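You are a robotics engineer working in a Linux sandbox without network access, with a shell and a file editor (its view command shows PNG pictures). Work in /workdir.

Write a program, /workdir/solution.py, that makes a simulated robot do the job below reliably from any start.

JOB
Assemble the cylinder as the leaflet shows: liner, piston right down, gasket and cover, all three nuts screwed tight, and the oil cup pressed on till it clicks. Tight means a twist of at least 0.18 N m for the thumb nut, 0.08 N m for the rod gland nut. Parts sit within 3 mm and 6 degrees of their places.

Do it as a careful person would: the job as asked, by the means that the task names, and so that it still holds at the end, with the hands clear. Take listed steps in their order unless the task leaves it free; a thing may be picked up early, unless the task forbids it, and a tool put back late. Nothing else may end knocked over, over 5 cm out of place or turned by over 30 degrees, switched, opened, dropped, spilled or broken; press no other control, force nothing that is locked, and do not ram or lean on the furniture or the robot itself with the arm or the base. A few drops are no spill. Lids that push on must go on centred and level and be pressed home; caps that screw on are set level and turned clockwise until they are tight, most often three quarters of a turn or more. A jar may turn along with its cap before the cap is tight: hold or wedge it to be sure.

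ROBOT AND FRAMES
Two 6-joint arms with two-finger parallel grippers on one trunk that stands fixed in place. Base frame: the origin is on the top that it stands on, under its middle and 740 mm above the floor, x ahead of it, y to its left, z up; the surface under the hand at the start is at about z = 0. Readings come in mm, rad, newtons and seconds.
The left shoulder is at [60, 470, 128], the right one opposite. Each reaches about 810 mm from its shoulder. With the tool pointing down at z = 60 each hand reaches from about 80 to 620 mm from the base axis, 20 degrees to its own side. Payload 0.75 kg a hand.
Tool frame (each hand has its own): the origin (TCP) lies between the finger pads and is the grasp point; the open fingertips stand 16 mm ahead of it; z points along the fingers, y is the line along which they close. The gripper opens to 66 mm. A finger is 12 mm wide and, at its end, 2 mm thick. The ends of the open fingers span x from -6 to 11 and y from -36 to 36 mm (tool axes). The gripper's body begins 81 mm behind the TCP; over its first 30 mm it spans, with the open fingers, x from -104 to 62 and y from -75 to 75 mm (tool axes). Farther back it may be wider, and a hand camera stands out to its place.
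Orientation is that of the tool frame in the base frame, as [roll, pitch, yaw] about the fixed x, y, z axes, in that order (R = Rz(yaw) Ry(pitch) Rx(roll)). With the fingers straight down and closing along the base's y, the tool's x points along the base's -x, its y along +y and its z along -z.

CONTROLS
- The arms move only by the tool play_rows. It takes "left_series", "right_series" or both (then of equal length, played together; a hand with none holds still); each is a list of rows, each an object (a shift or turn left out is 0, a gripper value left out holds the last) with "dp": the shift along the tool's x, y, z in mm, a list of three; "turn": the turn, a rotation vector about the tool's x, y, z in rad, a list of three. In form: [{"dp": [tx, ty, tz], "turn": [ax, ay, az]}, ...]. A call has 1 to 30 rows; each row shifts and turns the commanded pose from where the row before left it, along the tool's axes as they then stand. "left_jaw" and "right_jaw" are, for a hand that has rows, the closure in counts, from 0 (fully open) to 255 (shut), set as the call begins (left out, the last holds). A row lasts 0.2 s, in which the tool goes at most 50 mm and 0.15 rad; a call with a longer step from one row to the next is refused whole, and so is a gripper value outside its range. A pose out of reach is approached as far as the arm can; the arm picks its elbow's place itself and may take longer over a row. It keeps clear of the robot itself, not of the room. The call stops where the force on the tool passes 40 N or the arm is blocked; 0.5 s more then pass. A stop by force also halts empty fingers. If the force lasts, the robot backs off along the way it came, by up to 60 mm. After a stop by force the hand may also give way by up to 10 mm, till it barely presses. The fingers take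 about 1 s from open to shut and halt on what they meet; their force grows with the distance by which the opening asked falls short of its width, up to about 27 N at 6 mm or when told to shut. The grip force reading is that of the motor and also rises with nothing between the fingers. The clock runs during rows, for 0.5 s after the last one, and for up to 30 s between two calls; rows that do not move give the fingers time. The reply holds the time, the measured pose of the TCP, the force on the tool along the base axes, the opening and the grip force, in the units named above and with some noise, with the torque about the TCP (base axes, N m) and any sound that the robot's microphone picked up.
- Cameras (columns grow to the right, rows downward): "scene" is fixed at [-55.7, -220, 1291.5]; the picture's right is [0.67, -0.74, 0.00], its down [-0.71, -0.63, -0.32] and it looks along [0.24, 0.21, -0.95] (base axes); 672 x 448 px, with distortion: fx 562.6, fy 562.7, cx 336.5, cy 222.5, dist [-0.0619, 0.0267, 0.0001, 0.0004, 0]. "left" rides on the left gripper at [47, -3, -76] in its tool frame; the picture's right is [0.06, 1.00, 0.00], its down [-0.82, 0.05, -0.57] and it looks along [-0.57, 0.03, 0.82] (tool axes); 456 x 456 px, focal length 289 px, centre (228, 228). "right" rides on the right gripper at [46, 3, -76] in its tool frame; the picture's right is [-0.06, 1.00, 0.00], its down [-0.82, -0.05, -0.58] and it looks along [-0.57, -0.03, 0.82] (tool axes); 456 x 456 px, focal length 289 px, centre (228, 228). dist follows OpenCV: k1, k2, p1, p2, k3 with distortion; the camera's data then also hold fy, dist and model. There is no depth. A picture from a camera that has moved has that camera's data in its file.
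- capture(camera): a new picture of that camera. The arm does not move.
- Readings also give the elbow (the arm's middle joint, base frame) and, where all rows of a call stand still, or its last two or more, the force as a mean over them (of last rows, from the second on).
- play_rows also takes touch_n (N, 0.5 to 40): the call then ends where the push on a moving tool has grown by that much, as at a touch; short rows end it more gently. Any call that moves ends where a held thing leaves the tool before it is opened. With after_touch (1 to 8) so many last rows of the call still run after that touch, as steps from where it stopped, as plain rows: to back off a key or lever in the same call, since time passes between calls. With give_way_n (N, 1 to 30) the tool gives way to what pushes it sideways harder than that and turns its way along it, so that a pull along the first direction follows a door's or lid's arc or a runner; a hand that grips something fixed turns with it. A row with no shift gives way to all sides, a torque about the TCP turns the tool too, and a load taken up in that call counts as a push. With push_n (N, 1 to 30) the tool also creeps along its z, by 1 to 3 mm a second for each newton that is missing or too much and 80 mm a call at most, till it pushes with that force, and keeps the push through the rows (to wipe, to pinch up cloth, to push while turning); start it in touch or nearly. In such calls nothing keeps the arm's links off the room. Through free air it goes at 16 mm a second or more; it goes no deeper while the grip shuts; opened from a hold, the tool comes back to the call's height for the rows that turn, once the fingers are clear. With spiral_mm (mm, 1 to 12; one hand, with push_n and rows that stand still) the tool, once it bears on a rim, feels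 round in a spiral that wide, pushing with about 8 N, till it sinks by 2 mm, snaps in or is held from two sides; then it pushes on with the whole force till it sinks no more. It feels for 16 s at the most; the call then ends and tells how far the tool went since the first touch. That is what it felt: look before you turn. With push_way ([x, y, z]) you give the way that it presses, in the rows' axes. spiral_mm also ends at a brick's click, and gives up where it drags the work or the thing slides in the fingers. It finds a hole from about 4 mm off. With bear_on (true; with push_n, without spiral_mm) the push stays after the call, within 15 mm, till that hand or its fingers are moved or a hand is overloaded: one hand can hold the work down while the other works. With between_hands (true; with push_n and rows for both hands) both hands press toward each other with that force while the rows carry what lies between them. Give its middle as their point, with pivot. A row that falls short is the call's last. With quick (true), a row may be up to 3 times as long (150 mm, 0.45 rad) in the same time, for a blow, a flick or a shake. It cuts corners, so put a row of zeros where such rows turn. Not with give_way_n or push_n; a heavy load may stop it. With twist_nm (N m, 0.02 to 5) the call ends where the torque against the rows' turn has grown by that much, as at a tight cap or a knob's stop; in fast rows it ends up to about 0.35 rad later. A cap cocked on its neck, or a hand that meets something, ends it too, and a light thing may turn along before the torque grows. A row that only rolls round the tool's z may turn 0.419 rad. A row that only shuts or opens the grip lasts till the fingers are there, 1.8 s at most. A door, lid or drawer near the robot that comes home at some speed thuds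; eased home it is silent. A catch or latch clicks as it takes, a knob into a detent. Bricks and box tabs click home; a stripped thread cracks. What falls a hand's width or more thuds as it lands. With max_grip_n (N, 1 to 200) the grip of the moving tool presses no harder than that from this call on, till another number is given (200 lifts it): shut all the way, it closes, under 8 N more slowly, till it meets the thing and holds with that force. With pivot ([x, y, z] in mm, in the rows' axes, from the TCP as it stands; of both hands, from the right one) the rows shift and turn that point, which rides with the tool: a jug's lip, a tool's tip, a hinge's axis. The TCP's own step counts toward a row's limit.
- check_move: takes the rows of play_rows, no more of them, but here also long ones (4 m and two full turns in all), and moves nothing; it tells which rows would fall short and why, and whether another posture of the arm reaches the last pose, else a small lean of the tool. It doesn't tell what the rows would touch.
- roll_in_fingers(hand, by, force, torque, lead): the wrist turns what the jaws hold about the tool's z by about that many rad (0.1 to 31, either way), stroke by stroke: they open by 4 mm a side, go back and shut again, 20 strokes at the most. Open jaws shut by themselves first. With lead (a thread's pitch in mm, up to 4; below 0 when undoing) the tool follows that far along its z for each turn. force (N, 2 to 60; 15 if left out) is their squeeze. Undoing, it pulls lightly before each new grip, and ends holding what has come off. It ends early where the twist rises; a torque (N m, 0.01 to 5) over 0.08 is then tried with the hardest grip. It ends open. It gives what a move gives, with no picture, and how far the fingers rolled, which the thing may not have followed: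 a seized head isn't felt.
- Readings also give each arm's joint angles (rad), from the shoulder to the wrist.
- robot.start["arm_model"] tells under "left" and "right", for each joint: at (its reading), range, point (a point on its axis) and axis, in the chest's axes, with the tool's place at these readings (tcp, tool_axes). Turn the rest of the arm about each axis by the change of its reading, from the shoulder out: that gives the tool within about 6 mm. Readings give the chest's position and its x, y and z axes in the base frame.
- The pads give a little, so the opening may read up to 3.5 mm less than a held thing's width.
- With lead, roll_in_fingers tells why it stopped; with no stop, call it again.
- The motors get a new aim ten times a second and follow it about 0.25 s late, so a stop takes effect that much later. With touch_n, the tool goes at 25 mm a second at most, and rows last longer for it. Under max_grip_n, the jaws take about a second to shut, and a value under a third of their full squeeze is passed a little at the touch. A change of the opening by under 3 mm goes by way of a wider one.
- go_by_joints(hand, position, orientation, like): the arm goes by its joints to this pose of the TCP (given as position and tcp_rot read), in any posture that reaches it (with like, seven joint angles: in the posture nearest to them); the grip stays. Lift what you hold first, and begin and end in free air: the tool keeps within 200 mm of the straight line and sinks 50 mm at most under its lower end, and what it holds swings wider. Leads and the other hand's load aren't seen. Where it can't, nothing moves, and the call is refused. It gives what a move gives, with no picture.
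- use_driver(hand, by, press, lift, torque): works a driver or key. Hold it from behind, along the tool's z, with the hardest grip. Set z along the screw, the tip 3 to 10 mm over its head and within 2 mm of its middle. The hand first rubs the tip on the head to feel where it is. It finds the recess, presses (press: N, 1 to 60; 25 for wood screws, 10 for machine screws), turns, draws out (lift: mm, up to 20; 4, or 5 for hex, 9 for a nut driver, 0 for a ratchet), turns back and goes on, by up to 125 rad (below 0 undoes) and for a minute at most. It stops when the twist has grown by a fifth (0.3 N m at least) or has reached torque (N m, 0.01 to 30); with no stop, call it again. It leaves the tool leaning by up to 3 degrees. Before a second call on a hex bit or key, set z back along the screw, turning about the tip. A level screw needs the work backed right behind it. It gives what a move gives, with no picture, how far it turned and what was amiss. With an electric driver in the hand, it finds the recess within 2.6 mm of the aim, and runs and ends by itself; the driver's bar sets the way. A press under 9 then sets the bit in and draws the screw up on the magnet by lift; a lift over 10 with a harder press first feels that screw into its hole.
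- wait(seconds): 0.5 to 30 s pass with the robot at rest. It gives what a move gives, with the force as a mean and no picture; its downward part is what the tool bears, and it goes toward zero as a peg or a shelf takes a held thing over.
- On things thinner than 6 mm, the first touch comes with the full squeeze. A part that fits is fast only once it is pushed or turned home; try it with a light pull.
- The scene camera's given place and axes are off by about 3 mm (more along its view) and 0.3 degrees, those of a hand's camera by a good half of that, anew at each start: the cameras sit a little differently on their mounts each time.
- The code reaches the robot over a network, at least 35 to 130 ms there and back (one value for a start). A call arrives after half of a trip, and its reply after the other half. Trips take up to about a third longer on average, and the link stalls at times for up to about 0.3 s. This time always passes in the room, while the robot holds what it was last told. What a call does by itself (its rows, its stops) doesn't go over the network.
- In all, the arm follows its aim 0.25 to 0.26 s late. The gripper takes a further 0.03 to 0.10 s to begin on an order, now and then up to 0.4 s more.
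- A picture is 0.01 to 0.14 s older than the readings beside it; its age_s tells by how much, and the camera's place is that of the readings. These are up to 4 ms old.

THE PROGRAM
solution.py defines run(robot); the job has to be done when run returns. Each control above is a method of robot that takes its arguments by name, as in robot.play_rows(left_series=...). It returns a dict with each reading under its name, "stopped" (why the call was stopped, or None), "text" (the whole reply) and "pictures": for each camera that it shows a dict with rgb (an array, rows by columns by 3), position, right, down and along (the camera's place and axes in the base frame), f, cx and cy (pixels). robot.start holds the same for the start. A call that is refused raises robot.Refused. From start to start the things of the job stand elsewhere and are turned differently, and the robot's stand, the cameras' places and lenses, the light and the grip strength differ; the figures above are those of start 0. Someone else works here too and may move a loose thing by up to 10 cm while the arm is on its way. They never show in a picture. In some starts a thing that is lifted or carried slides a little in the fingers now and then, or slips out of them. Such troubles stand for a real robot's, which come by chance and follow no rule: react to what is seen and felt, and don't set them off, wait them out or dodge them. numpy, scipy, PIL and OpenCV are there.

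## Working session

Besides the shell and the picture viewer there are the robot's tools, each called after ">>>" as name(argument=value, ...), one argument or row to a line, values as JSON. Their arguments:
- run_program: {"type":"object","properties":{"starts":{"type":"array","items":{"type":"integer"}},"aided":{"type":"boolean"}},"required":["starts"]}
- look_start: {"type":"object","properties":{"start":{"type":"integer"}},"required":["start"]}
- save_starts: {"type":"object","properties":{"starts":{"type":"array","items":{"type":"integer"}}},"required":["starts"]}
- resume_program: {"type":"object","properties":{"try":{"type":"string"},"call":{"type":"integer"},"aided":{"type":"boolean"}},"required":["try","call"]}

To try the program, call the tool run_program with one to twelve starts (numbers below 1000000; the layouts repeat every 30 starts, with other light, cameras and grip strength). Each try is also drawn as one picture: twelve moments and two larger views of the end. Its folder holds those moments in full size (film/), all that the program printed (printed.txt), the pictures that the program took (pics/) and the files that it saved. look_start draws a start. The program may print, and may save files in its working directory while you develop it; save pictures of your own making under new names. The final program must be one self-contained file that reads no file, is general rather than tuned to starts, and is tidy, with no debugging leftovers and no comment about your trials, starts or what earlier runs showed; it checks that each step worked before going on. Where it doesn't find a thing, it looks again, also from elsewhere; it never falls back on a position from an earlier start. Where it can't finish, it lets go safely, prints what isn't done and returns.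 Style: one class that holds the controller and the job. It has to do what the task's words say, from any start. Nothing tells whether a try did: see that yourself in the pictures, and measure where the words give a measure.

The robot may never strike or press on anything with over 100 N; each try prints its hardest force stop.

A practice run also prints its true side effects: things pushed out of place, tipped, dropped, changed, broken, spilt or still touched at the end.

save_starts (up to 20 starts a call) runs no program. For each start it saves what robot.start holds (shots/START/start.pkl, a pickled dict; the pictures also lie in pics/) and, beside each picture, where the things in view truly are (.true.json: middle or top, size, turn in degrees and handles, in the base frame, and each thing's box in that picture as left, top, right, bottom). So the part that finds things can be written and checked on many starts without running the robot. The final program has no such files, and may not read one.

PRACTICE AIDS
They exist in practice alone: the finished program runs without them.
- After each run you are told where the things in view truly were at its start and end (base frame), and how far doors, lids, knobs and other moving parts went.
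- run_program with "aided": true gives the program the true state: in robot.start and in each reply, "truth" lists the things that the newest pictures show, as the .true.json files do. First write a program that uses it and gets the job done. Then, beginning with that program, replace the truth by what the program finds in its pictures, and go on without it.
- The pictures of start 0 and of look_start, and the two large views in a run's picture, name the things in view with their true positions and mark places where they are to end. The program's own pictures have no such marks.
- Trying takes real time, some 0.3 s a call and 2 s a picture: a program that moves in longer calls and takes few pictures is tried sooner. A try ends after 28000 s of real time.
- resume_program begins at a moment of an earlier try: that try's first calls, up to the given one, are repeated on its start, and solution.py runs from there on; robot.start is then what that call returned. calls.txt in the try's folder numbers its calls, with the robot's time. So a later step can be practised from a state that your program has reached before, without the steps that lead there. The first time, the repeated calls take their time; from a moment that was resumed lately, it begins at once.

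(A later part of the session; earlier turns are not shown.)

```bash
cd /workdir && cat src/g_looking.py
```

```text
    # ------------------------------------------------------------------------ looking

    def find_mount(self, arm, picture):
        """Finds where the hand's camera sits from where the fingers show in its picture."""
        view = make_view(picture)
        arm.read_mount = view.pose = inverse(forward(arm, arm.joints)[0]) @ view.pose
        fingers = max((fit([view], [finger_edges(arm.gap)], shift(start), stiffness([5] * 3 + [1e-4] * 3), (9, 5, 3, 2))
                       for start in itertools.product((-4, -2, 0, 2, 4), (-2, 0, 2), (-3, 0, 3))), key=evidence)
        if fingers.score > arm.mount_score:
            arm.mount, arm.mount_score = inverse(fingers.pose) @ view.pose, fingers.score

    def look(self, arm):
        """A picture from the hand, which also serves to correct the arm's readings."""
        view = make_view(self.robot.capture(camera=arm.side)["pictures"][arm.side])
        joints = backward(arm, view.pose @ inverse(arm.read_mount))
        arm.slack = np.clip(arm.slack + (arm.joints - joints) / dead_band(arm, joints), -1, 1)
        arm.joints = view.joints = joints
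        view.pose = arm.mount
        view.free = cv2.dilate(silhouette(view, finger_blocks(arm.gap)), np.ones((5, 5))) == 0
        view.pose = self.tool(arm) @ arm.mount
        view.gauge = self.gauge(arm, view)
        view.pose = self.tool(arm) @ arm.mount
        return view

    def gauge(self, arm, view):
        """Finds casting and board in the view, and corrects the arm's errors or, if it has moved, their place."""
        doubts = twist(self.rig, true_pose(arm, arm.joints, arm.errors + arm.doubts) @ arm.mount
                       @ inverse(view.pose) @ self.rig)
        prior = np.linalg.inv(4 * doubts.T @ doubts + np.diag([0.6 ** 2] * 3 + [0.003 ** 2] * 3))
        blockers = self.standing() + ([(arm.held.form, self.tool(arm) @ arm.grip)] if arm.held else [])
        practised = len(arm.sightings) > 2
        reaches = (6, 4, 2.5) if practised else (12, 8, 5, 3, 2.5)
        found = fit([view], [CASTING, BOARD], self.rig, prior, reaches, blockers)
        if found.score < 0.7 and found.count > 100:
            prior = np.linalg.inv(np.linalg.inv(prior) + np.diag([10, 10, 0, 0, 0, 0.05]) ** 2)
            start = fit([view], [CASTING], match(view, CASTING, self.rig, 60)[1], prior, (10, 6), blockers).pose
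            wider = fit([view], [CASTING, BOARD], start, prior, (12, 8, 5, 3, 2.5), blockers, self.rig)
            if wider.score > max(found.score + 0.08, 0.68) and wider.count > 100:
                found = wider
                if practised:
                    self.move_rig(twisted(self.rig, twist(self.rig, found.pose) * [1, 1, 0, 0, 0, 1]))
        if found.score > 0.63 and found.count > (30 if practised else 150):
            arm.sightings.append(Record(
                joints=arm.joints, seen=inverse(view.pose) @ found.pose, rig=self.rig,
                scatter=np.linalg.inv(found.information / 3 + stiffness([100] * 3 + [1] * 3))))
            calibrate(arm)
        return found

    def move_rig(self, pose):
        """Notes a new place of the board, and of all that stands on it."""
        for item in self.parts:
            if item.pose is not None and self.ground(item.pose[:3, 3]) > 0:
                item.pose = pose @ inverse(self.rig) @ item.pose
        self.rig = pose

    def see_grip(self, arm):
        """Measures how the held part sits in the fingers."""
        item, view = arm.held, self.look(arm)
        view = Record(**{**vars(view), "pose": arm.mount, "free": np.ones_like(view.free), "blockers": [
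            (shape(*(piece(corners=block) for block in finger_blocks(arm.gap))), np.eye(4))]})
        pinch = carry(arm.grip, [Z * arm.hold.height])[0]
        lever = np.eye(6)
        lever[:3, 3:] = -np.cross(pinch - arm.grip[:3, 3], np.eye(3)).T
        prior = lever.T @ stiffness(np.r_[2, 0.3, 2, np.array([0.2, 0.2, 1.5] if item.twist else [0.6, 3, 1.5]) * DEG]) @ lever
        found = fit([view], [item.form], arm.grip, prior, (8, 5, 3, 2.5))
        if found.score < 0.7:
            prior = lever.T @ stiffness([4, 0.5, 4, DEG, 6 * DEG, 3 * DEG]) @ lever
            slid = max((fit([view], [item.form], shift(pinch + slide) @ about(Y, angle) @ shift(-pinch) @ arm.grip,
                            prior, (10, 6, 4, 2.5))
                        for slide in (0 * Z, 5 * Z, 5 * X, -5 * X) for angle in np.arange(-2, 3) * 10 * DEG), key=evidence)
            found = slid if slid.score > found.score + 0.08 else found
        if found.score > 0.6:
            arm.grip = found.pose
        return found

    def screens(self, item):
        """What may hide a part; it is taken a little lower, so as not to hide a flush edge."""
        return [(form, along(Z, -1.5) @ pose) for form, pose in [(CASTING, self.rig), *self.standing(item)]]

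    def sight(self, arm, item, rise=0.7, lean=None):
        """Measures a part afresh in a new picture, given how far its height and tilt are in doubt; tells if
        it was seen."""
        lean = lean or (DEG if tilt(item.pose) > DEG else 0.05 * DEG)
        view, screens = self.look(arm), self.screens(item)
        prior = stiffness([4, 4, rise, lean, lean, 1e-3 if item.round else 0.05])
        found = fit([view], [item.form], item.pose, prior, (10, 6, 3, 2.5), screens)
        if found.score < 0.68:
            start = match(view, item.form, item.pose, 45)[1]
            found = max(found, fit([view], [item.form], start, prior, (6, 3, 2.5), screens), key=evidence)
        if found.score > 0.62 and found.count > 15:
            item.pose = found.pose
            return True
        return False

    def settled(self, item, views, pose):
        """The part's best fit near a pose; it is taken to stand flat on the ground unless it plainly doesn't."""
        middle = along(Z, item.bulk)
        place = (pose @ middle)[:3, 3]
        views, screens = showing(views, place), self.screens(item)
        nudges = turn(np.array([0 * X, X, -X, Y, -Y]) * min(0.2, 6 / item.form.high[2]))
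        best = max((fit(views, [item.form], start, loose(item, start, 4), (5, 3, 2.5), screens)
                    for start in pose @ middle @ nudges @ inverse(middle)), key=evidence)
        if tilt(pose) < 20 * DEG:
            flat = shift([*place[:2], self.ground(place)]) @ swing(pose[:3, 2], Z) @ shift(-pose[:3, 3]) @ pose
            flat = fit(views, [item.form], flat, LEVEL, (5, 3, 2.5), screens)
            if flat.score > best.score - 0.03:
                return flat.pose
        if item.name in ("liner", "gasket") and tilt(best.pose) > np.pi / 2:
            return best.pose @ middle @ DOWN @ inverse(middle)
        return best.pose

    def heaps(self, views, count):
        """The places where the views show something that is not accounted for."""
        known = [thing for thing in self.fixtures() + self.standing() if thing[0] is not BOARD]
        return [np.array([*place[:2], self.ground(place)]) for place in clutter(views, known, self.rig, count)]

    def locate(self, views, places=None):
        """Looks in the views for the missing parts, first as standing, then as lying or leaning."""
        for upright, least, spare in ((True, 0.73, 6), (False, 0.7, 2)):
            kinds = {item.name: item for item in self.missing()}.values()
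            if not kinds:
                return
            finds = [(identify(views, item, place, attitudes(item, upright), self.screens(item)), item.name)
                     for place in places or self.heaps(views, len(kinds) + spare) for item in kinds]
            for found, name in sorted(finds, key=lambda find: -evidence(find[0])):
                item = next((item for item in self.missing() if item.name == name), None)
                if item and found.score > least and found.count > 40 and all(
                        depth_outside(form, pose, carry(found.pose, item.form.edges[:, :3])).min() > 0
                        for form, pose in self.standing()):
                    item.pose = self.settled(item, views, found.pose)

    def views_of(self, point, distances, arm=None, steep=40 * DEG, aim=30 * DEG):
        """Pictures of a point from different sides, taken by the given or else the nearer hand."""
        arm = arm or min(self.arms, key=lambda arm: np.linalg.norm(arm.shoulder - point))
        views = []
        for distance in distances:
            eyes = [view.pose[:3, 3] for view in views]
            goals = (self.viewpoint(arm, point, distance + extra, steep, eyes, aim) for extra in (0, 40, 80, 140))
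            goal = next((goal for goal in goals if goal is not None), None)
            if goal is not None:
                self.travel(arm, goal, FULL_GAP)
                views.append(self.look(arm))
        return views

    def overview(self, arm):
        """Pictures of this arm's side of the work area."""
        side = np.sign(arm.shoulder[1])
        return [view for x, y, steep in ((0, 200, 20), (100, 200, 25), (30, 280, 20)) for view in self.views_of(
            carry(self.rig, [(x, side * y, 0)])[0], [340], arm, steep * DEG, 15 * DEG)]

    def survey(self):
        """Finds casting and leaflet, gauges both arms on the casting, and finds the parts."""
        for arm in self.arms:
            self.park(arm)
            if arm.mount_score < 0.85:
                self.find_mount(arm, self.robot.capture(camera=arm.side)["pictures"][arm.side])
        scene = make_view(self.robot.capture(camera="scene")["pictures"]["scene"])
        found = max(spot_casting(scene), spot_casting(make_view(self.robot.start["pictures"]["scene"])),
                    key=lambda found: found.score)
        if found.score < 0.55:
            raise Setback("the casting is not in sight")
        self.rig = found.pose
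        self.leaflet = spot_leaflet([scene], self.rig).pose
        views = []
        for arm in self.arms[::-1]:
            taken = self.views_of(self.rig[:3, 3] + 40 * Z, [260, 210, 210], arm, 45 * DEG)
            while len(arm.sightings) < 3 and len(taken) < 7:
                taken += self.views_of(self.rig[:3, 3] + 40 * Z, [300, 240], arm, 35 * DEG)
            if len(arm.sightings) < 2:
                raise Setback(f"the {arm.side} hand's camera does not find the casting")
            taken += self.overview(arm)
            for view in taken:
                view.pose = true_pose(arm, view.joints) @ arm.mount
            views += taken
        self.leaflet = fit(views, [LEAFLET], self.leaflet, LEVEL, (12, 8, 5, 3), [(CASTING, self.rig)]).pose
        self.search(views)

    def search(self, views):
        """Finds the missing parts in these views, and looks closely at whatever stays in doubt."""
        sought, visited = self.missing(), []
        self.locate(views)
        for item in sought:
            if item.pose is not None and tilt(item.pose) > 0.01:
                views = views + self.views_of(carry(item.pose, [Z * item.bulk])[0], [200, 200])
                item.pose = self.settled(item, views, item.pose)
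        while self.missing() and len(visited) < 3:
            places = [place for place in self.heaps(views, 6) if all(np.linalg.norm(place - seen) > 40 for seen in visited)]
            if not places:
                break
            visited.append(places[0])
            views = views + self.views_of(places[0] + 10 * Z, [200, 200])
            self.locate(views, places[:1])

    def find_again(self, item):
        """Looks for a part around where it was last seen, and then everywhere."""
        if item.last_seen is not None:
            place = np.r_[item.last_seen[:2], BOARD_TOP]
            views = self.views_of(place, [220, 220])
            self.locate(views, [np.r_[place[:2], self.ground(place)]])
            if self.missing():
                self.search(views + self.views_of(place, [340, 340], steep=20 * DEG, aim=15 * DEG))
        if item.pose is None:
            self.search([view for arm in self.arms for view in self.overview(arm) + self.views_of(
                self.rig[:3, 3] - 90 * X, [300], arm, 20 * DEG, 15 * DEG)])
        if item.pose is None:
            raise Setback(f"the {item.name} is not to be found")
```

```bash
cd /workdir && cat src/i_handling.py; cat tracer.py; cat lg.sh; cat ed.py; cat build.py
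```

```text
    # ------------------------------------------------------------------------ handling

    def approach(self, arm, frame, goal, end=0.0, tolerance=0.6, way=-Z):
        """Brings a frame fixed in the tool along a way till it is end mm short of the goal, and never
        backs, since the joints jump where they reverse; tells if it arrived within the tolerance."""
        for _ in range(25):
            miss = twist(self.tool(arm) @ frame, goal)
            left = miss[:3] @ way - end
            aside = miss[:3] - (miss[:3] @ way) * way
            off = max(np.linalg.norm(aside), 40 * abs(miss[5]))
            if left < 1 and off < tolerance:
                return left > -2.5
            if left < -1.2:
                return False
            step = np.clip(0.35 * left + 0.3, 0.2, 7)
            stopped = self.steer(arm, frame, np.r_[0.7 * aside + step * way, 0.6 * miss[3:]])
            if stopped:
                raise Setback(f"the hand was stopped: {stopped}")
        return False

    def sink(self, arm, frame, goal, end, pace):
        """Lowers a frame fixed in the tool toward end mm above the goal, till the hand or what it holds bears
        on something; tells the height."""
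        before = np.inf
        for _ in range(60):
            miss = twist(self.tool(arm) @ frame, goal)
            left = -miss[2] - end
            if left < 0.7 or arm.force[2] > (8 if before - left < 1 else 13):
                break
            before = left
            if self.steer(arm, frame, np.r_[0.4 * miss[:2], -min(pace, 0.6 * left + 0.3), 0.4 * miss[3:]]):
                break
        if arm.held:
            self.check_hold(arm)
        return -twist(self.tool(arm) @ frame, goal)[2]

    def holds_part(self, arm):
        return arm.held is not None and -5 < arm.gap - arm.hold.width < 3

    def check_hold(self, arm):
        if not self.holds_part(arm):
            raise Setback(f"the {arm.held.name} is not in the fingers")

    def lose(self, item):
        item.last_seen, item.pose = item.pose[:3, 3], None

    def take(self, item, grasp, pose):
        """Picks a part up."""
        arm, relative = grasp.arm, inverse(item.pose) @ pose @ inverse(grasp.grip)
        pads = along(Z, FINGERTIP - grasp.hold.bite)
        self.travel(arm, solve(arm, item.pose @ relative @ along(Z, -STAND_OFF)), FULL_GAP)
        for tolerance in (1.0, 1.2, 1.5, 2.0):
            if not self.sight(arm, item):
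                self.lose(item)
                raise Setback(f"the {item.name} is not where it was")
            tool = item.pose @ relative
            self.glide(arm, tool @ along(Z, -32), gap=grasp.hold.gap)
            self.approach(arm, pads, tool @ pads, 16, 2.0, tool[:3, 2])
            if self.sight(arm, item) and np.linalg.norm(twist(tool, item.pose @ relative)[:3]) < 4:
                tool = item.pose @ relative
                if self.approach(arm, pads, tool @ pads, 0, tolerance, tool[:3, 2]):
                    break
            self.glide(arm, self.tool(arm) @ along(Z, -45))
        else:
            raise Setback(f"the hand does not settle on the {item.name}")
        if grasp.hold.bite < 0:
            self.sink(arm, pads, tool @ pads, -7, 1.2)
        self.set_gap(arm, 0)
        arm.held, arm.hold, arm.grip = item, grasp.hold, inverse(self.tool(arm)) @ item.pose
        arm.grip[1, 3] -= carry(arm.grip, [Z * grasp.hold.height])[0, 1]
        self.check_hold(arm)
        self.glide(arm, along(Z, LIFT) @ tool, 6)
        self.check_hold(arm)

    def let_go(self, arm, gap):
        """Opens the fingers and draws them off the part."""
        self.set_gap(arm, min(gap, FULL_GAP))
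        if arm.held:
            arm.held.pose, arm.held = self.tool(arm) @ arm.grip, None
        self.glide(arm, self.tool(arm) @ along(Z, -26), 6)
        self.glide(arm, self.tool(arm) @ along(Z, -24), gap=FULL_GAP)

    def set_down(self, arm, place):
        """Sets the held part down at a place."""
        item = arm.held
        self.travel(arm, solve(arm, along(Z, LIFT) @ place @ inverse(arm.grip)))
        self.see_grip(arm)
        self.check_hold(arm)
        self.approach(arm, arm.grip, place, 6, 3.0)
        self.sink(arm, arm.grip, place, -2.5, 2)
        self.let_go(arm, arm.hold.width + 14)
        item.pose = place
        if tilt(place) > 0.01 or not self.sight(arm, item):
            self.lose(item)

    def insert(self, arm, item):
        """Carries the held part over its seat and lowers it till it has gone in, or bears on its thread."""
        self.see_grip(arm)
        costs = self.fit_costs(item, Record(arm=arm, hold=arm.hold, grip=arm.grip, lean=0))
        if costs.min() == np.inf or item.twist and tilt(DOWN @ arm.grip) > 4 * DEG:
            raise Setback(f"the {item.name} sits askew in the fingers")
        spin = item.spins[costs.argmin()]
        self.travel(arm, solve(arm, along(Z, item.hover) @ self.seat(item) @ spin @ inverse(arm.grip)))
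        for tolerance in (0.8, 0.7, 0.6, 0.8, 1.0):
            self.check_hold(arm)
            self.see_grip(arm)
            self.approach(arm, arm.grip, self.seat(item) @ spin, item.entry + 11, 2.0)
            self.see_grip(arm)
            goal = self.seat(item) @ spin
            if self.approach(arm, arm.grip, goal, item.entry + 2, tolerance):
                height = self.sink(arm, arm.grip, goal, item.entry - 6, 2)
                self.see_grip(arm)
                if height < item.entry - 4:
                    self.sink(arm, arm.grip, goal, item.release or -3, 4)
                miss = twist(goal, self.tool(arm) @ arm.grip)
                if "snap" in self.heard or miss[2] < item.release + item.travel + 3.5 and (
                        not item.twist or np.linalg.norm(miss[:2]) < 2):
                    return goal
            self.glide(arm, along(Z, item.entry + 22) @ goal @ inverse(arm.grip), 6)
        raise Setback(f"the {item.name} does not go in")

    def roll(self, arm, angle, pace=0.41, gap=None, **options):
        """Turns the hand about its own axis, after setting the fingers; tells the torque that resists at the end."""
        count = int(abs(angle) / pace) + 1
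        rows = [{"turn": [0, 0, angle / count]}] * count
        if gap is not None:
            rows, options[f"{arm.side}_jaw"] = [{"dp": [0, 0, 0]}] + rows, jaw_counts(gap)
        reply = self.note(self.robot.play_rows(**{f"{arm.side}_series": rows}, **options))
        arm.slack[5] = np.sign(angle) * arm.senses[5]
        return np.inf if reply["stopped"] else -forward(arm, arm.joints)[0][:3, 2] @ reply[f"{arm.side}_moment"]

    def regrip(self, arm, item, spin):
        """Opens, turns the hand back to this spin, centres it on the nut and shuts it; tells the nut's height."""
        way = item.holds[0]
        self.roll(arm, spin - arm.joints[5] * arm.senses[5], gap=way.width + 7)
        seen = self.sight(arm, item, 2.0)
        offset = twist(self.seat(item), item.pose)
        if not seen or np.linalg.norm(offset[:2]) > 3:
            self.lose(item)
            raise Setback(f"the {item.name} is not on its thread")
        tips = shift([-arm.errors[15], -arm.errors[16], FINGERTIP])
        goal = self.seat(item)[:3, 3] + Z * (offset[2] + way.height - way.bite)
        for _ in range(6):
            here = self.tool(arm) @ tips
            miss = twist(here, shift(goal) @ swing(here[:3, 2], -Z) @ shift(-here[:3, 3]) @ here)
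            if np.linalg.norm(miss[:2]) < 0.9 and -2 < miss[2] < 3.5:
                break
            self.steer(arm, tips, np.r_[0.7 * miss[:2], 0 if -1 < miss[2] < 3 else 0.6 * miss[2], 0.5 * miss[3:]])
        self.set_gap(arm, 0)
        return offset[2]

    def screw(self, arm, item):
        """Runs a nut that bears on its thread down stroke by stroke, and then tightens it slowly."""
        item.pose, arm.held = self.tool(arm) @ arm.grip, None
        idle = []
        for _ in range(16):
            torque = self.roll(arm, SPIN_LIMIT - arm.joints[5] * arm.senses[5], twist_nm=0.08)
            height = self.regrip(arm, item, -SPIN_LIMIT)
            if torque > 0.08 and height < 2:
                break
            if torque < 0.08:
                idle.append(torque)
        else:
            raise Setback(f"the {item.name} does not run down its thread")
        friction, most = np.clip(np.median(idle or [0.04]), 0.02, 0.06), 0
        for _ in range(5):
            before = 0
            for _ in range(7):
                torque = self.roll(arm, 0.1, 0.05) - friction
                if torque == np.inf:
                    break
                most, before = max(most, min(torque, before)), torque
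                if most > item.twist + 0.02 and torque > item.twist + 0.06:
                    return
            self.regrip(arm, item, -SPIN_LIMIT)
        if most < item.twist + 0.01:
            raise Setback(f"the {item.name} does not get tight")

    def press(self, arm, item):
        """Presses the cup down on its nipple till it clicks."""
        for force in (10, 14, 18, 24):
            if "snap" in self.heard:
                return
            self.note(self.robot.play_rows(**{f"{arm.side}_series": [{"dp": [0, 0, 0]}] * 6}, push_n=force,
                                           push_way=(-self.tool(arm)[2, :3]).tolist()))
            arm.slack = np.zeros(6)
        if "snap" not in self.heard:
            raise Setback(f"the {item.name} does not click")

    def is_seated(self, arm, item):
        """Looks whether a part sits in its place, if need be from other sides."""
        goal = item.pose
        for distance in (None, 190, 230):
            if distance:
                goal_joints = self.viewpoint(arm, goal[:3, 3] + Z * item.form.high[2], distance, 35 * DEG, [self.tool(arm)[:3, 3]])
                if goal_joints is None:
                    continue
                self.travel(arm, goal_joints, FULL_GAP)
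            item.pose = goal
            if self.sight(arm, item, 3.0, 2 * DEG):
                miss = twist(self.seat(item), item.pose)
                if np.linalg.norm(miss[:3]) < 2.6 and tilt(item.pose) < 4 * DEG:
                    return True
        return False

    # ------------------------------------------------------------------------ the job

    def install(self, item):
        """Finds a part, brings it into a hand that can fit it, fits it and checks it."""
        for _ in range(5):
            if item.pose is None:
                self.find_again(item)
            grasp, pose, place = self.plan(item)
            self.take(item, grasp, pose)
            if place is None:
                break
            self.set_down(grasp.arm, place)
        else:
            raise Setback(f"the {item.name} does not come to stand within reach")
        arm = grasp.arm
        self.heard.clear()
        goal = self.insert(arm, item)
        if item.twist:
            self.screw(arm, item)
        elif item.form is OIL_CUP:
            self.press(arm, item)
        self.let_go(arm, grasp.hold.width + 8)
        item.pose = goal
        if not self.is_seated(arm, item):
            self.lose(item)
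            raise Setback(f"the {item.name} does not sit in its place")
        item.fitted = True

    def recover(self):
        """After a setback, sets down what a hand holds, and brings the hands up clear of everything."""
        for arm in self.arms:
            if arm.parked:
                continue
            item = arm.held
            if self.holds_part(arm):
                self.glide(arm, along(Z, np.clip(150 - (self.tool(arm) @ arm.grip)[2, 3], 0, 90)) @ self.tool(arm), 8)
            if self.holds_part(arm):
                self.see_grip(arm)
                item.pose = self.tool(arm) @ arm.grip
                places, tolls, _ = self.free_places(item)
                places = places[:, None] @ item.spins
                costs = self.pick_costs(item, Record(arm=arm, hold=arm.hold, grip=arm.grip), places) + tolls[:, None]
                self.set_down(arm, places.reshape(-1, 4, 4)[costs.argmin()])
            else:
                self.let_go(arm, arm.gap + 10)
                if item:
                    self.lose(item)
            self.glide(arm, along(Z, np.clip(140 - self.tool(arm)[2, 3], 0, 90)) @ self.tool(arm))

    def attempt(self, step, *arguments, tries=6):
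        """Runs a step, and again after each setback; tells if it succeeded."""
        for _ in range(tries):
            try:
                step(*arguments)
                return True
            except (Setback, self.robot.Refused) as trouble:
                print(f"Setback: {trouble}.")
                if step != self.recover and self.rig is not None:
                    self.attempt(self.recover, tries=3)
        return False

    def run(self):
        if self.attempt(self.survey, tries=2):
            for item in self.parts:
                if not self.attempt(self.install, item):
                    break
        for arm in self.arms:
            if not arm.parked:
                self.attempt(self.park, arm, tries=2)
        left = [item.name for item in self.parts if not item.fitted]
        print("Not done: " + ", ".join(left) + "." if left else "The cylinder is assembled.")


def run(robot):
    CylinderAssembly(robot).run()
"""logging subclass of the real program"""
from dev import *
import traceback,os
def things(r):
    t=r.get('truth') or [];return t['things'] if isinstance(t,dict) else t
class T(CylinderAssembly):
    npic=0;truth=[];last=7
    def __init__(s,robot): super().__init__(Counted(robot))
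    def log(s,*a): print('#%d %.0f'%(s.robot.n,s.reply['time']),*a,flush=True)
    def note(s,r):
        s.reply=r
        if r.get('heard'): s.log('HEARD',r['heard'])
        if r.get('stopped') and 'torque' not in r['stopped']: s.log('STOPPED',r['stopped'][:150])
        return super().note(r)
    def look(s,arm):
        v=super().look(arm);s.view=v;s.truth=things(s.robot.last);g=v.gauge;e=twist(s.rig,g.pose)
        s.gtext='g%.2f/%d'%(g.score,g.count)
        if g.count>30 and g.score<.68: s.log('  weak gauge',s.gtext,tw(e))
        return v
    def pic(s,tag):
        s.npic+=1
        its=[(a.held.form,s.tool(a)@a.grip) for a in s.arms if a.held]+[(CASTING,along(Z,0)@s.rig)]+s.standing()
        cv2.imwrite(f'd{s.npic:03d}.jpg',draw(s.view,its,2,None,flip=False,text=tag));return 'd%d'%s.npic
    def err(s,item,pose):
        c=carry(pose,[[0,0,item.form.high[2]/2]])[0];ts=[t for t in s.truth if NAMES.get(t['name'])==item.name]
        if not ts: return ''
        t=min(ts,key=lambda t:np.linalg.norm(t['centre']-c));return 'vs truth %s T%.0f/%d'%((c-t['centre']-s.bias()).round(1),tilt(pose)/DEG,t['tilt'])
    def bias(s):
        if not hasattr(s,'rig0'):
            t=[t for t in things(s.robot.start) if 'gasket' in t['name']];s.rig0=s.rig[:3,3]-(np.array([t[0]['centre'][0]+40,t[0]['centre'][1]-245,9]) if t else s.rig[:3,3])
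        return s.rig0
    def find_again(s,item): s.log('find again',item.name,item.last_seen);super().find_again(item)
    def move_rig(s,pose): s.log('RIG MOVED',tw(twist(s.rig,pose)));super().move_rig(pose)
    def sight(s,arm,item,*a):
        old=item.pose;fits=[];f0=core.fit
        def spy(views,forms,*b,**k):
            f=f0(views,forms,*b,**k)
            if forms[0] is item.form: fits.append('%.2f/%d'%(f.score,f.count))
            return f
        core.fit=spy
        try: r=super().sight(arm,item,*a)
        finally: core.fit=f0
        s.log('  sight',r,fits,s.gtext,tw(twist(old,item.pose)),s.err(item,item.pose),s.pic('sight'));return r
    def see_grip(s,arm):
        old=arm.grip;f=super().see_grip(arm);s.log('  grip %.2f/%d'%(f.score,f.count),s.gtext,tw(twist(old,f.pose)),'gap',arm.gap,s.err(arm.held,s.tool(arm)@arm.grip),s.pic('grip'));return f
    def approach(s,arm,frame,goal,end=0.,tolerance=.6,way=-Z):
        n=s.robot.n;s.steps=[];r=super().approach(arm,frame,goal,end,tolerance,way);e=twist(goal,s.tool(arm)@frame);e[:3]+=end*way
        s.log('  approach',end.__round__(1),r,s.robot.n-n,'steps',tw(e),'F',arm.force)
        if not r: print('      ',' '.join(s.steps))
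        return r
    steps=[]
    def steer(s,arm,frame,by,**o):
        a=s.tool(arm)@frame;r=super().steer(arm,frame,by,**o);d=twist(a,s.tool(arm)@frame)
        s.steps.append('(%.1f %.1f %.1f>%.1f %.1f %.1f F%.0f)'%(*by[:3],*d[:3],arm.force[2]));return r
    def sink(s,arm,frame,goal,end,pace):
        n=s.robot.n;s.steps=[];r=super().sink(arm,frame,goal,end,pace);s.log('  sink to %.1f:'%end,s.robot.n-n,'steps',tw(twist(goal,s.tool(arm)@frame)),'F',arm.force,[x.split('F')[1][:-1] for x in s.steps[-6:]]);return r
    def roll(s,arm,angle,pace=.41,gap=None,**o):
        r=super().roll(arm,angle,pace,gap,**o)
        if gap is None: s.log('  roll %.2f -> %.3f'%(angle,r),'spin %.2f'%arm.joints[5],'F',arm.force,'gap',arm.gap)
        return r
    def regrip(s,arm,item,spin):
        n=s.robot.n;r=super().regrip(arm,item,spin);s.log('  height %.2f'%r,s.robot.n-n,'calls',[t['yaw'] for t in s.truth if NAMES.get(t['name'])==item.name and np.linalg.norm(t['centre'][:2]-item.pose[:2,3])<15]);return r
    def plan(s,item):
        t=time.process_time();g,pose,place=super().plan(item);s.log('plan',item.name,g.arm.side,g.hold.height,round(g.lean/DEG),'tilt %.0f'%(tilt(pose)/DEG),None if place is None else (place[:3,3],tilt(place)/DEG),'%.0fs'%(time.process_time()-t));return g,pose,place
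    def travel(s,arm,goal,*a,**k):
        t=time.process_time();super().travel(arm,goal,*a,**k);t=time.process_time()-t
        if t>5: s.log('  slow route %.0fs'%t)
    def search(s,views):
        t=time.process_time();sought=s.missing();super().search(views)
        s.log('search %.0fs'%(time.process_time()-t),[(p.name,None if p.pose is None else (p.pose[:3,3].round(),round(tilt(p.pose)/DEG))) for p in sought])
    def set_gap(s,arm,gap,**o):
        super().set_gap(arm,gap,**o)
        if gap==0 and abs(arm.gap-25)>2: s.log('  shut',arm.gap)
    def recover(s): s.log('recover');super().recover()
    def install(s,item):
        s.save('%d'%[p is item for p in s.parts].index(True));super().install(item);s.log('DONE',item.name)
        if item is s.parts[s.last] and s.last<7: raise KeyboardInterrupt
    def save(s,tag):
        d={k:v for k,v in vars(s).items() if k not in('robot','view')};d['calls']=s.robot.n
        pickle.dump(d,open(f'state_{s.robot.n}.pkl','wb'));s.log('=== part',tag)
    @classmethod
    def resume(c,robot,path):
        s=c.__new__(c);d=pickle.load(open(path,'rb'));s.robot=Counted(robot,d.pop('calls'));vars(s).update(d);fresh=parts_list()
        for old,new in zip(s.parts,fresh):
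            for k in('pose','fitted','last_seen'): setattr(new,k,getattr(old,k))
        s.parts=fresh
        if 'left_position' in robot.start: s.note(robot.start)
        s.survey=lambda:None;inst=s.install;s.install=lambda it:None if it.fitted else inst(it)
        s.save=lambda tag:(pickle.dump({**{k:v for k,v in vars(s).items() if k not in('robot','view','survey','install','save')},'calls':s.robot.n},open(f'state_{s.robot.n}.pkl','wb')),s.log('=== part',tag))
        return s
def run(robot):
    import io,contextlib
    spec=open('/workdir/resume.txt').read().strip() if os.path.exists('/workdir/resume.txt') else ''
    real=sys.stdout
    with open('log.txt','w') as f, contextlib.redirect_stdout(f):
        try:
            j=T.resume(robot,spec.split()[0]) if spec else T(robot)
            if len(spec.split())>1: j.last=int(spec.split()[1])
            j.run()
        except KeyboardInterrupt: print('stopped early\n')
        except Exception: traceback.print_exc(file=f)
    lines=open('log.txt').read().splitlines()
    print('\n'.join([l[:170] for l in lines if any(k in l for k in('Setback','STOPPED','RIG','Error','Not done','assembled','thud'))][:14]+lines[-2:-1]))
#!/bin/bash
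# short view of a log
grep -E "===|plan|False|Setback|STOPPED|RIG|HEARD|search|slow|weak|recover|Error|sink to (-|[0-9]\.|20)|roll 0.10|find again|inf spin|grip 0\.[0-6]|\['0\.[0-6]" $1/log.txt | cut -c1-${2:-150}
def sub(p,*pairs):
    p='/workdir/'+p;s=open(p).read()
    for a,b in pairs:
        assert s.count(a)==1,(p,a,s.count(a))
        s=s.replace(a,b)
    open(p,'w').write(s)
import glob
open('/workdir/core.py','w').write(''.join(open(f).read() for f in sorted(glob.glob('/workdir/src/*.py'))))
```

```bash
cd /workdir && for s in 21 16 23 24 28; do echo "--- $s"; grep -n -B7 -A4 "STOPPED" runs/026_start$s/log.txt | cut -c1-220 | head -24; done; cat dev.py; ls runs/026_start21 | head -20; sed -n 100,110p runs/026_start21/calls.txt | cut -c1-400
```

```text
--- 21
19-#89 169 === part 1
20-#89 169 plan piston left 45 -60 tilt 59 (array([172.5 , 146.77,   9.  ]), np.float64(0.0)) 12s
21-#91 187   sight True ['0.79/113'] g0.86/354 [-0.17 0.11 -0.44 | 0.07 -0.12 -0.00] vs truth [ 1.  -0.4 -0.6] T59/59 d8
22-#96 192   approach 16 True 4 steps [-0.16 0.69 0.38 | 0.51 0.42 0.01] F [ 2.5 -3.8  2.6]
23-#97 192   sight True ['0.82/112'] g0.85/116 [-0.12 0.29 0.13 | 0.27 -0.33 -0.00] vs truth [ 0.7 -0.2 -0.2] T59/59 d9
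24-#104 198   approach 0 True 7 steps [0.51 -0.66 -0.79 | 0.34 0.26 -0.14] F [ 2.2 -2.3  2.6]
25-#105 200   shut 7.0
26:#107 206 STOPPED stopped in row 20 (left hand): the force on the tool passed its limit at 40 N (the readings are from after the stop); the commanded pose is now the me
27-Setback: the arm was stopped on its way: stopped in row 20 (left hand): the force on the tool passed its limit at 40 N (the readings are from after the stop); the commanded pose is now the measured one.
28-#107 206 recover
29-#109 208   weak gauge g0.61/57 [-0.11 0.22 -0.19 | -0.07 -0.09 -0.08]
30-#109 208   grip 0.79/46 g0.61/57 [1.46 -0.22 0.63 | 0.05 1.09 0.45] gap 6.9 vs truth [0.7 0.1 0.8] T15/15 d10
--- 16
208-#572 768 === part 7
209-#572 768 plan oil cup right 21 -90 tilt 85 (array([ 328.25, -183.59,   18.96]), np.float64(89.99999999999999)) 11s
210-#574 783   sight True ['0.58/58', '0.78/55'] g0.87/53 [-1.48 5.42 0.93 | 0.18 1.91 -0.01] vs truth [ 0.7  1.8 -0.9] T87/88 d80
211-#579 788   approach 16 True 4 steps [0.54 -0.22 0.94 | -0.54 0.43 0.08] F [-7.4 -6.  -0.2]
212-#580 788   sight True ['0.76/60'] g0.91/16 [0.39 0.22 1.28 | 0.31 0.83 -0.02] vs truth [1.1 2.1 0.1] T87/88 d81
213-#588 795   approach 0 True 8 steps [0.74 0.60 -0.24 | 0.17 -0.28 -0.15] F [-1.6 -1.4  1. ]
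214-#589 797   shut 18.2
215:#591 804 STOPPED stopped in row 24 (right hand): the force on the tool passed its limit at 40 N (the readings are from after the stop); the commanded pose is now the m
216-Setback: the arm was stopped on its way: stopped in row 24 (right hand): the force on the tool passed its limit at 40 N (the readings are from after the stop); the commanded pose is now the measured one.
217-#591 804 recover
218-#593 806   grip 0.91/43 g0.85/25 [-0.28 -0.07 -7.95 | 0.04 -15.42 -0.06] gap 18.1 vs truth [ 1.3  1.4 -0. ] T46/46 d82
219-#595 812   grip 0.87/48 g0.81/9 [0.59 0.12 1.25 | 0.01 1.40 -0.25] gap 18.1 vs truth [1.1 0.1 0.1] T120/120 d83
--- 23
179-#475 704 === part 7
180-#475 704 plan oil cup right 21 90 tilt 87 (array([ 253.46, -347.62,   18.96]), np.float64(89.99999999999999)) 10s
181-#478 723   sight True ['0.85/66'] g0.95/18 [-0.44 0.15 0.08 | 0.06 0.19 -0.00] vs truth [-0.7 -0.3  0.9] T87/88 d68
182-#486 731   approach 16 True 7 steps [-0.46 0.62 -0.50 | 0.15 0.19 -0.04] F [-0.1  0.4  2.5]
183-#487 731   sight True ['0.83/66'] g0.95/14 [0.07 -0.02 0.50 | 0.05 0.00 -0.00] vs truth [-0.6 -0.3  1.4] T87/88 d69
184-#492 735   approach 0 True 5 steps [-0.47 -0.35 0.66 | -0.01 0.18 0.02] F [ 0.6 -0.2  3. ]
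185-#493 737   shut 18.2
186:#495 743 STOPPED stopped in row 18 (right hand): the force on the tool passed its limit at 44 N (the readings are from after the stop); the commanded pose is now the m
187-Setback: the arm was stopped on its way: stopped in row 18 (right hand): the force on the tool passed its limit at 44 N (the readings are from after the stop); the commanded pose is now the measured one.
188-#495 743 recover
189-#497 746   grip 0.92/57 g0.00/0 [-0.33 0.11 3.98 | -0.10 -12.49 0.95] gap 18.2 vs truth [-1.1  0.  -0. ] T85/86 d70
190-#499 752   grip 0.89/57 g0.85/10 [-0.04 -0.07 -0.10 | 0.02 0.29 -0.59] gap 18.2 vs truth [-0.3 -0.6  1.5] T90/91 d71
--- 24
233-#628 849 === part 7
234-#628 849 plan oil cup right 21 -135 tilt 149 (array([ 187.07, -192.56,   18.96]), np.float64(89.99999999999999)) 11s
235-#631 872   sight True ['0.87/66'] g0.86/157 [-0.16 0.30 0.24 | -0.89 -0.36 -0.00] vs truth [0.4 0.2 0.3] T149/149 d84
236-#637 877   approach 16 True 5 steps [0.00 0.11 0.56 | -0.09 0.19 -0.22] F [-0.7 -1.1  3.7]
237-#638 877   sight True ['0.87/63'] g0.77/53 [0.03 -0.03 -0.30 | 0.03 -0.05 0.00] vs truth [ 0.5  0.1 -0. ] T149/149 d85
238-#644 883   approach 0 True 6 steps [0.07 0.68 0.72 | 0.10 -0.28 0.26] F [ 0.2 -0.2  6.2]
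239-#645 884   shut 18.4
240:#647 888 STOPPED stopped in row 9 (right hand): the force on the tool passed its limit at 56 N (the readings are from after the stop); the commanded pose is now the me
241-Setback: the arm was stopped on its way: stopped in row 9 (right hand): the force on the tool passed its limit at 56 N (the readings are from after the stop); the commanded pose is now the measured one.
242-#647 888 recover
243-#649 892   grip 0.71/61 g0.87/78 [-1.99 -0.39 1.74 | -0.18 4.21 1.20] gap 18.2 vs truth [-2.2  1.  -1. ] T133/150 d86
244-#651 898   grip 0.70/50 g0.80/15 [-0.24 -0.04 0.44 | 0.02 1.04 -0.13] gap 18.2 vs truth [ 0.7 -0.4 -2.7] T90/109 d87
--- 28
20-#94 189 plan piston left 45 -60 tilt 62 (array([180.95, 206.35,   9.  ]), np.float64(0.0)) 12s
21-#96 207   sight True ['0.79/111'] g0.82/305 [0.22 0.13 -0.11 | 0.17 0.15 -0.00] vs truth [1.  0.3 0.1] T62/62 d8
22-#101 212   approach 16 True 4 steps [-1.19 -0.70 0.25 | 0.40 0.24 -0.18] F [-4.1  4.4  0.5]
23-#102 212   sight True ['0.82/105'] g0.84/120 [-0.09 0.19 -0.22 | 0.07 -0.62 -0.00] vs truth [0.7 0.4 0.3] T61/62 d9
24-#107 217   approach 0 True 5 steps [-0.55 0.77 0.28 | 0.51 0.39 -0.01] F [ 1.9 -2.1  3.4]
25-#108 219   shut 6.5
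26-#111 227   grip 0.86/51 g0.84/34 [0.34 -0.11 2.41 | 0.02 0.30 0.20] gap 7.1 vs truth [-0.4  0.5 -2.4] T7/8 d10
27:#112 228 STOPPED stopped in row 4 (left hand): the force on the tool passed its limit at 47 N (the readings are from after the stop); the commanded pose is now the mea
28-Setback: the hand was stopped: stopped in row 4 (left hand): the force on the tool passed its limit at 47 N (the readings are from after the stop); the commanded pose is now the measured one.
29-#112 228 recover
30-#114 230   grip 0.84/49 g0.82/48 [0.17 -0.02 -0.23 | 0.00 0.22 0.02] gap 7.1 vs truth [ 0.1 -1.  -1.6] T6/7 d11
31-#116 236   grip 0.87/53 g0.85/102 [-0.29 0.08 0.24 | -0.00 -0.22 -0.04] gap 7.1 vs truth [ 1.3 -0.4 -1.9] T1/1 d12
import sys,pickle,time,json
sys.path.insert(0,'/workdir')
from core import *
import core
np.set_printoptions(precision=2,suppress=True,linewidth=170)
NAMES={'cylinder liner':'liner','piston':'piston','cover gasket':'gasket','cylinder cover':'cover','thumb nut':'thumb nut','rod gland nut':'gland nut','oil cup':'oil cup'}
def draw(view,items,scale=2,crop=None,flip=True,text=''):
    im=cv2.resize(view.rgb[...,::-1],None,fx=scale,fy=scale,interpolation=cv2.INTER_CUBIC)
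    for k,(form,pose) in enumerate(items):
        for u in visible_edges(view,form,pose,[it for j,it in enumerate(items) if j!=k])[1]:
            cv2.circle(im,tuple(((u+.5)*scale*16-8).astype(int)),11,(0,255,0) if k else (255,0,255),-1,cv2.LINE_AA,4)
    if crop is not None:
        c=(np.clip(project(view,[crop[0]])[0],crop[1],np.array(view.free.shape[::-1])-crop[1])*scale).astype(int);r=int(crop[1]*scale);im=im[c[1]-r:c[1]+r,c[0]-r:c[0]+r]
    im=im[::-1,::-1].copy() if flip else im
    cv2.putText(im,text,(3,14),0,0.5,(0,255,255),1);return im
def tw(x): return '[%s | %s]'%(' '.join('%.2f'%v for v in x[:3]),' '.join('%.2f'%v for v in x[3:]/DEG))
def load_truth(job,things):
    nuts=0
    for t in things:
        c=np.array(t['centre'])
        if t['name']=='cylinder casting': job.rig=shift([c[0],c[1],9])
        elif t['name']=='leaflet': job.leaflet=shift([c[0],c[1],0])@about(Z,(t['yaw']+90)*DEG)@along(X,-96.5)
        elif t['name'] in NAMES:
            its=[p for p in job.parts if p.name==NAMES[t['name']]];it=its[0]
            if len(its)>1: it=its[nuts];nuts+=1
            it.pose=shift([c[0],c[1],t['foot_top_z'][0]])@about(Z,(t['yaw']+90)*DEG);it.truth=t
def saved_truth(n):
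    out={}
    for cam in('scene','left','right'):
        for f in __import__('glob').glob(f'/workdir/shots/{n%30}/pics/*{cam}.true.json'):
            for t in json.load(open(f))['things']: out[(t['name'],tuple(t['centre']))]=t
    return list(out.values())

class Counted:
    def __init__(s,robot,n=0): s.r=robot;s.n=n;s.start=robot.start;s.Refused=robot.Refused
    def __getattr__(s,name):
        f=getattr(s.r,name)
        def g(**k):
            out=f(**k);s.n+=1;s.last=out;return out
        return g
class Dev(CylinderAssembly):
    verbose=True;npic=0
    def __init__(s,robot): super().__init__(Counted(robot))
    def note(s,r):
        s.reply=r
        if r.get('heard'): print('   HEARD',r['heard'],'at call',s.robot.n)
        return super().note(r)
    def tail(s):
        t=s.reply['text'];return t[t.find('chest axes'):].split('\n',1)[-1].replace('\n',' | ')[:400]
    def say(s,arm,tag,target=None):
        print('#%d %6.1f %-10s'%(s.robot.n,s.reply['time'],tag),tw(twist(target,s.tool(arm))) if target is not None else '','F',arm.force,'M',np.array(s.reply[arm.side+'_moment']),'gap',arm.gap,s.reply[arm.side+'_gripper_force'],(s.reply['stopped'] or '')[:60])
    def snap(s,arm,tag,crop=None):
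        v=s.look(arm);s.npic+=1
        its=[(a.held.form,s.tool(a)@a.grip) for a in s.arms if a.held]+[(CASTING,s.rig)]+s.standing()
        cv2.imwrite(f'd{s.npic:02d}.png',draw(v,its,2,crop,flip=False,text=''))
        print('   look',s.npic,tag,'score %.2f n %d'%(v.gauge.score,v.gauge.count),tw(twist(s.rig,v.gauge.pose)));return v
    def save(s,tag):
        d={k:v for k,v in vars(s).items() if k not in('robot','reply')};d['calls']=s.robot.n
        pickle.dump(d,open(f'state_{tag}.pkl','wb'));print('SAVED',tag,'at call',s.robot.n)
    @classmethod
    def resume(c,robot,path):
        s=c.__new__(c);d=pickle.load(open(path,'rb'));s.robot=Counted(robot,d.pop('calls'));vars(s).update(d)
        for old,new in zip(s.parts,parts_list()):
            for k,v in vars(new).items():
                if k not in('pose','fitted') and (k in('form','seat','entry','width','grip','bite','release','leans') or not hasattr(old,k)): setattr(old,k,v)
        if 'left_position' in robot.start: s.note(robot.start)
        return s
calls.txt
d001.jpg
d002.jpg
d003.jpg
d004.jpg
d005.jpg
d006.jpg
d007.jpg
d008.jpg
d009.jpg
d010.jpg
d011.jpg
d012.jpg
d013.jpg
d014.jpg
d015.jpg
d016.jpg
d017.jpg
d018.jpg
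d019.jpg
100 194.9 s play_rows
101 195.7 s play_rows
102 196.5 s play_rows
103 197.3 s play_rows
104 198.1 s play_rows
105 199.5 s play_rows
106 201.7 s play_rows
107 206.3 s play_rows
108 208.3 s play_rows
109 208.3 s capture
110 217.8 s play_rows
```

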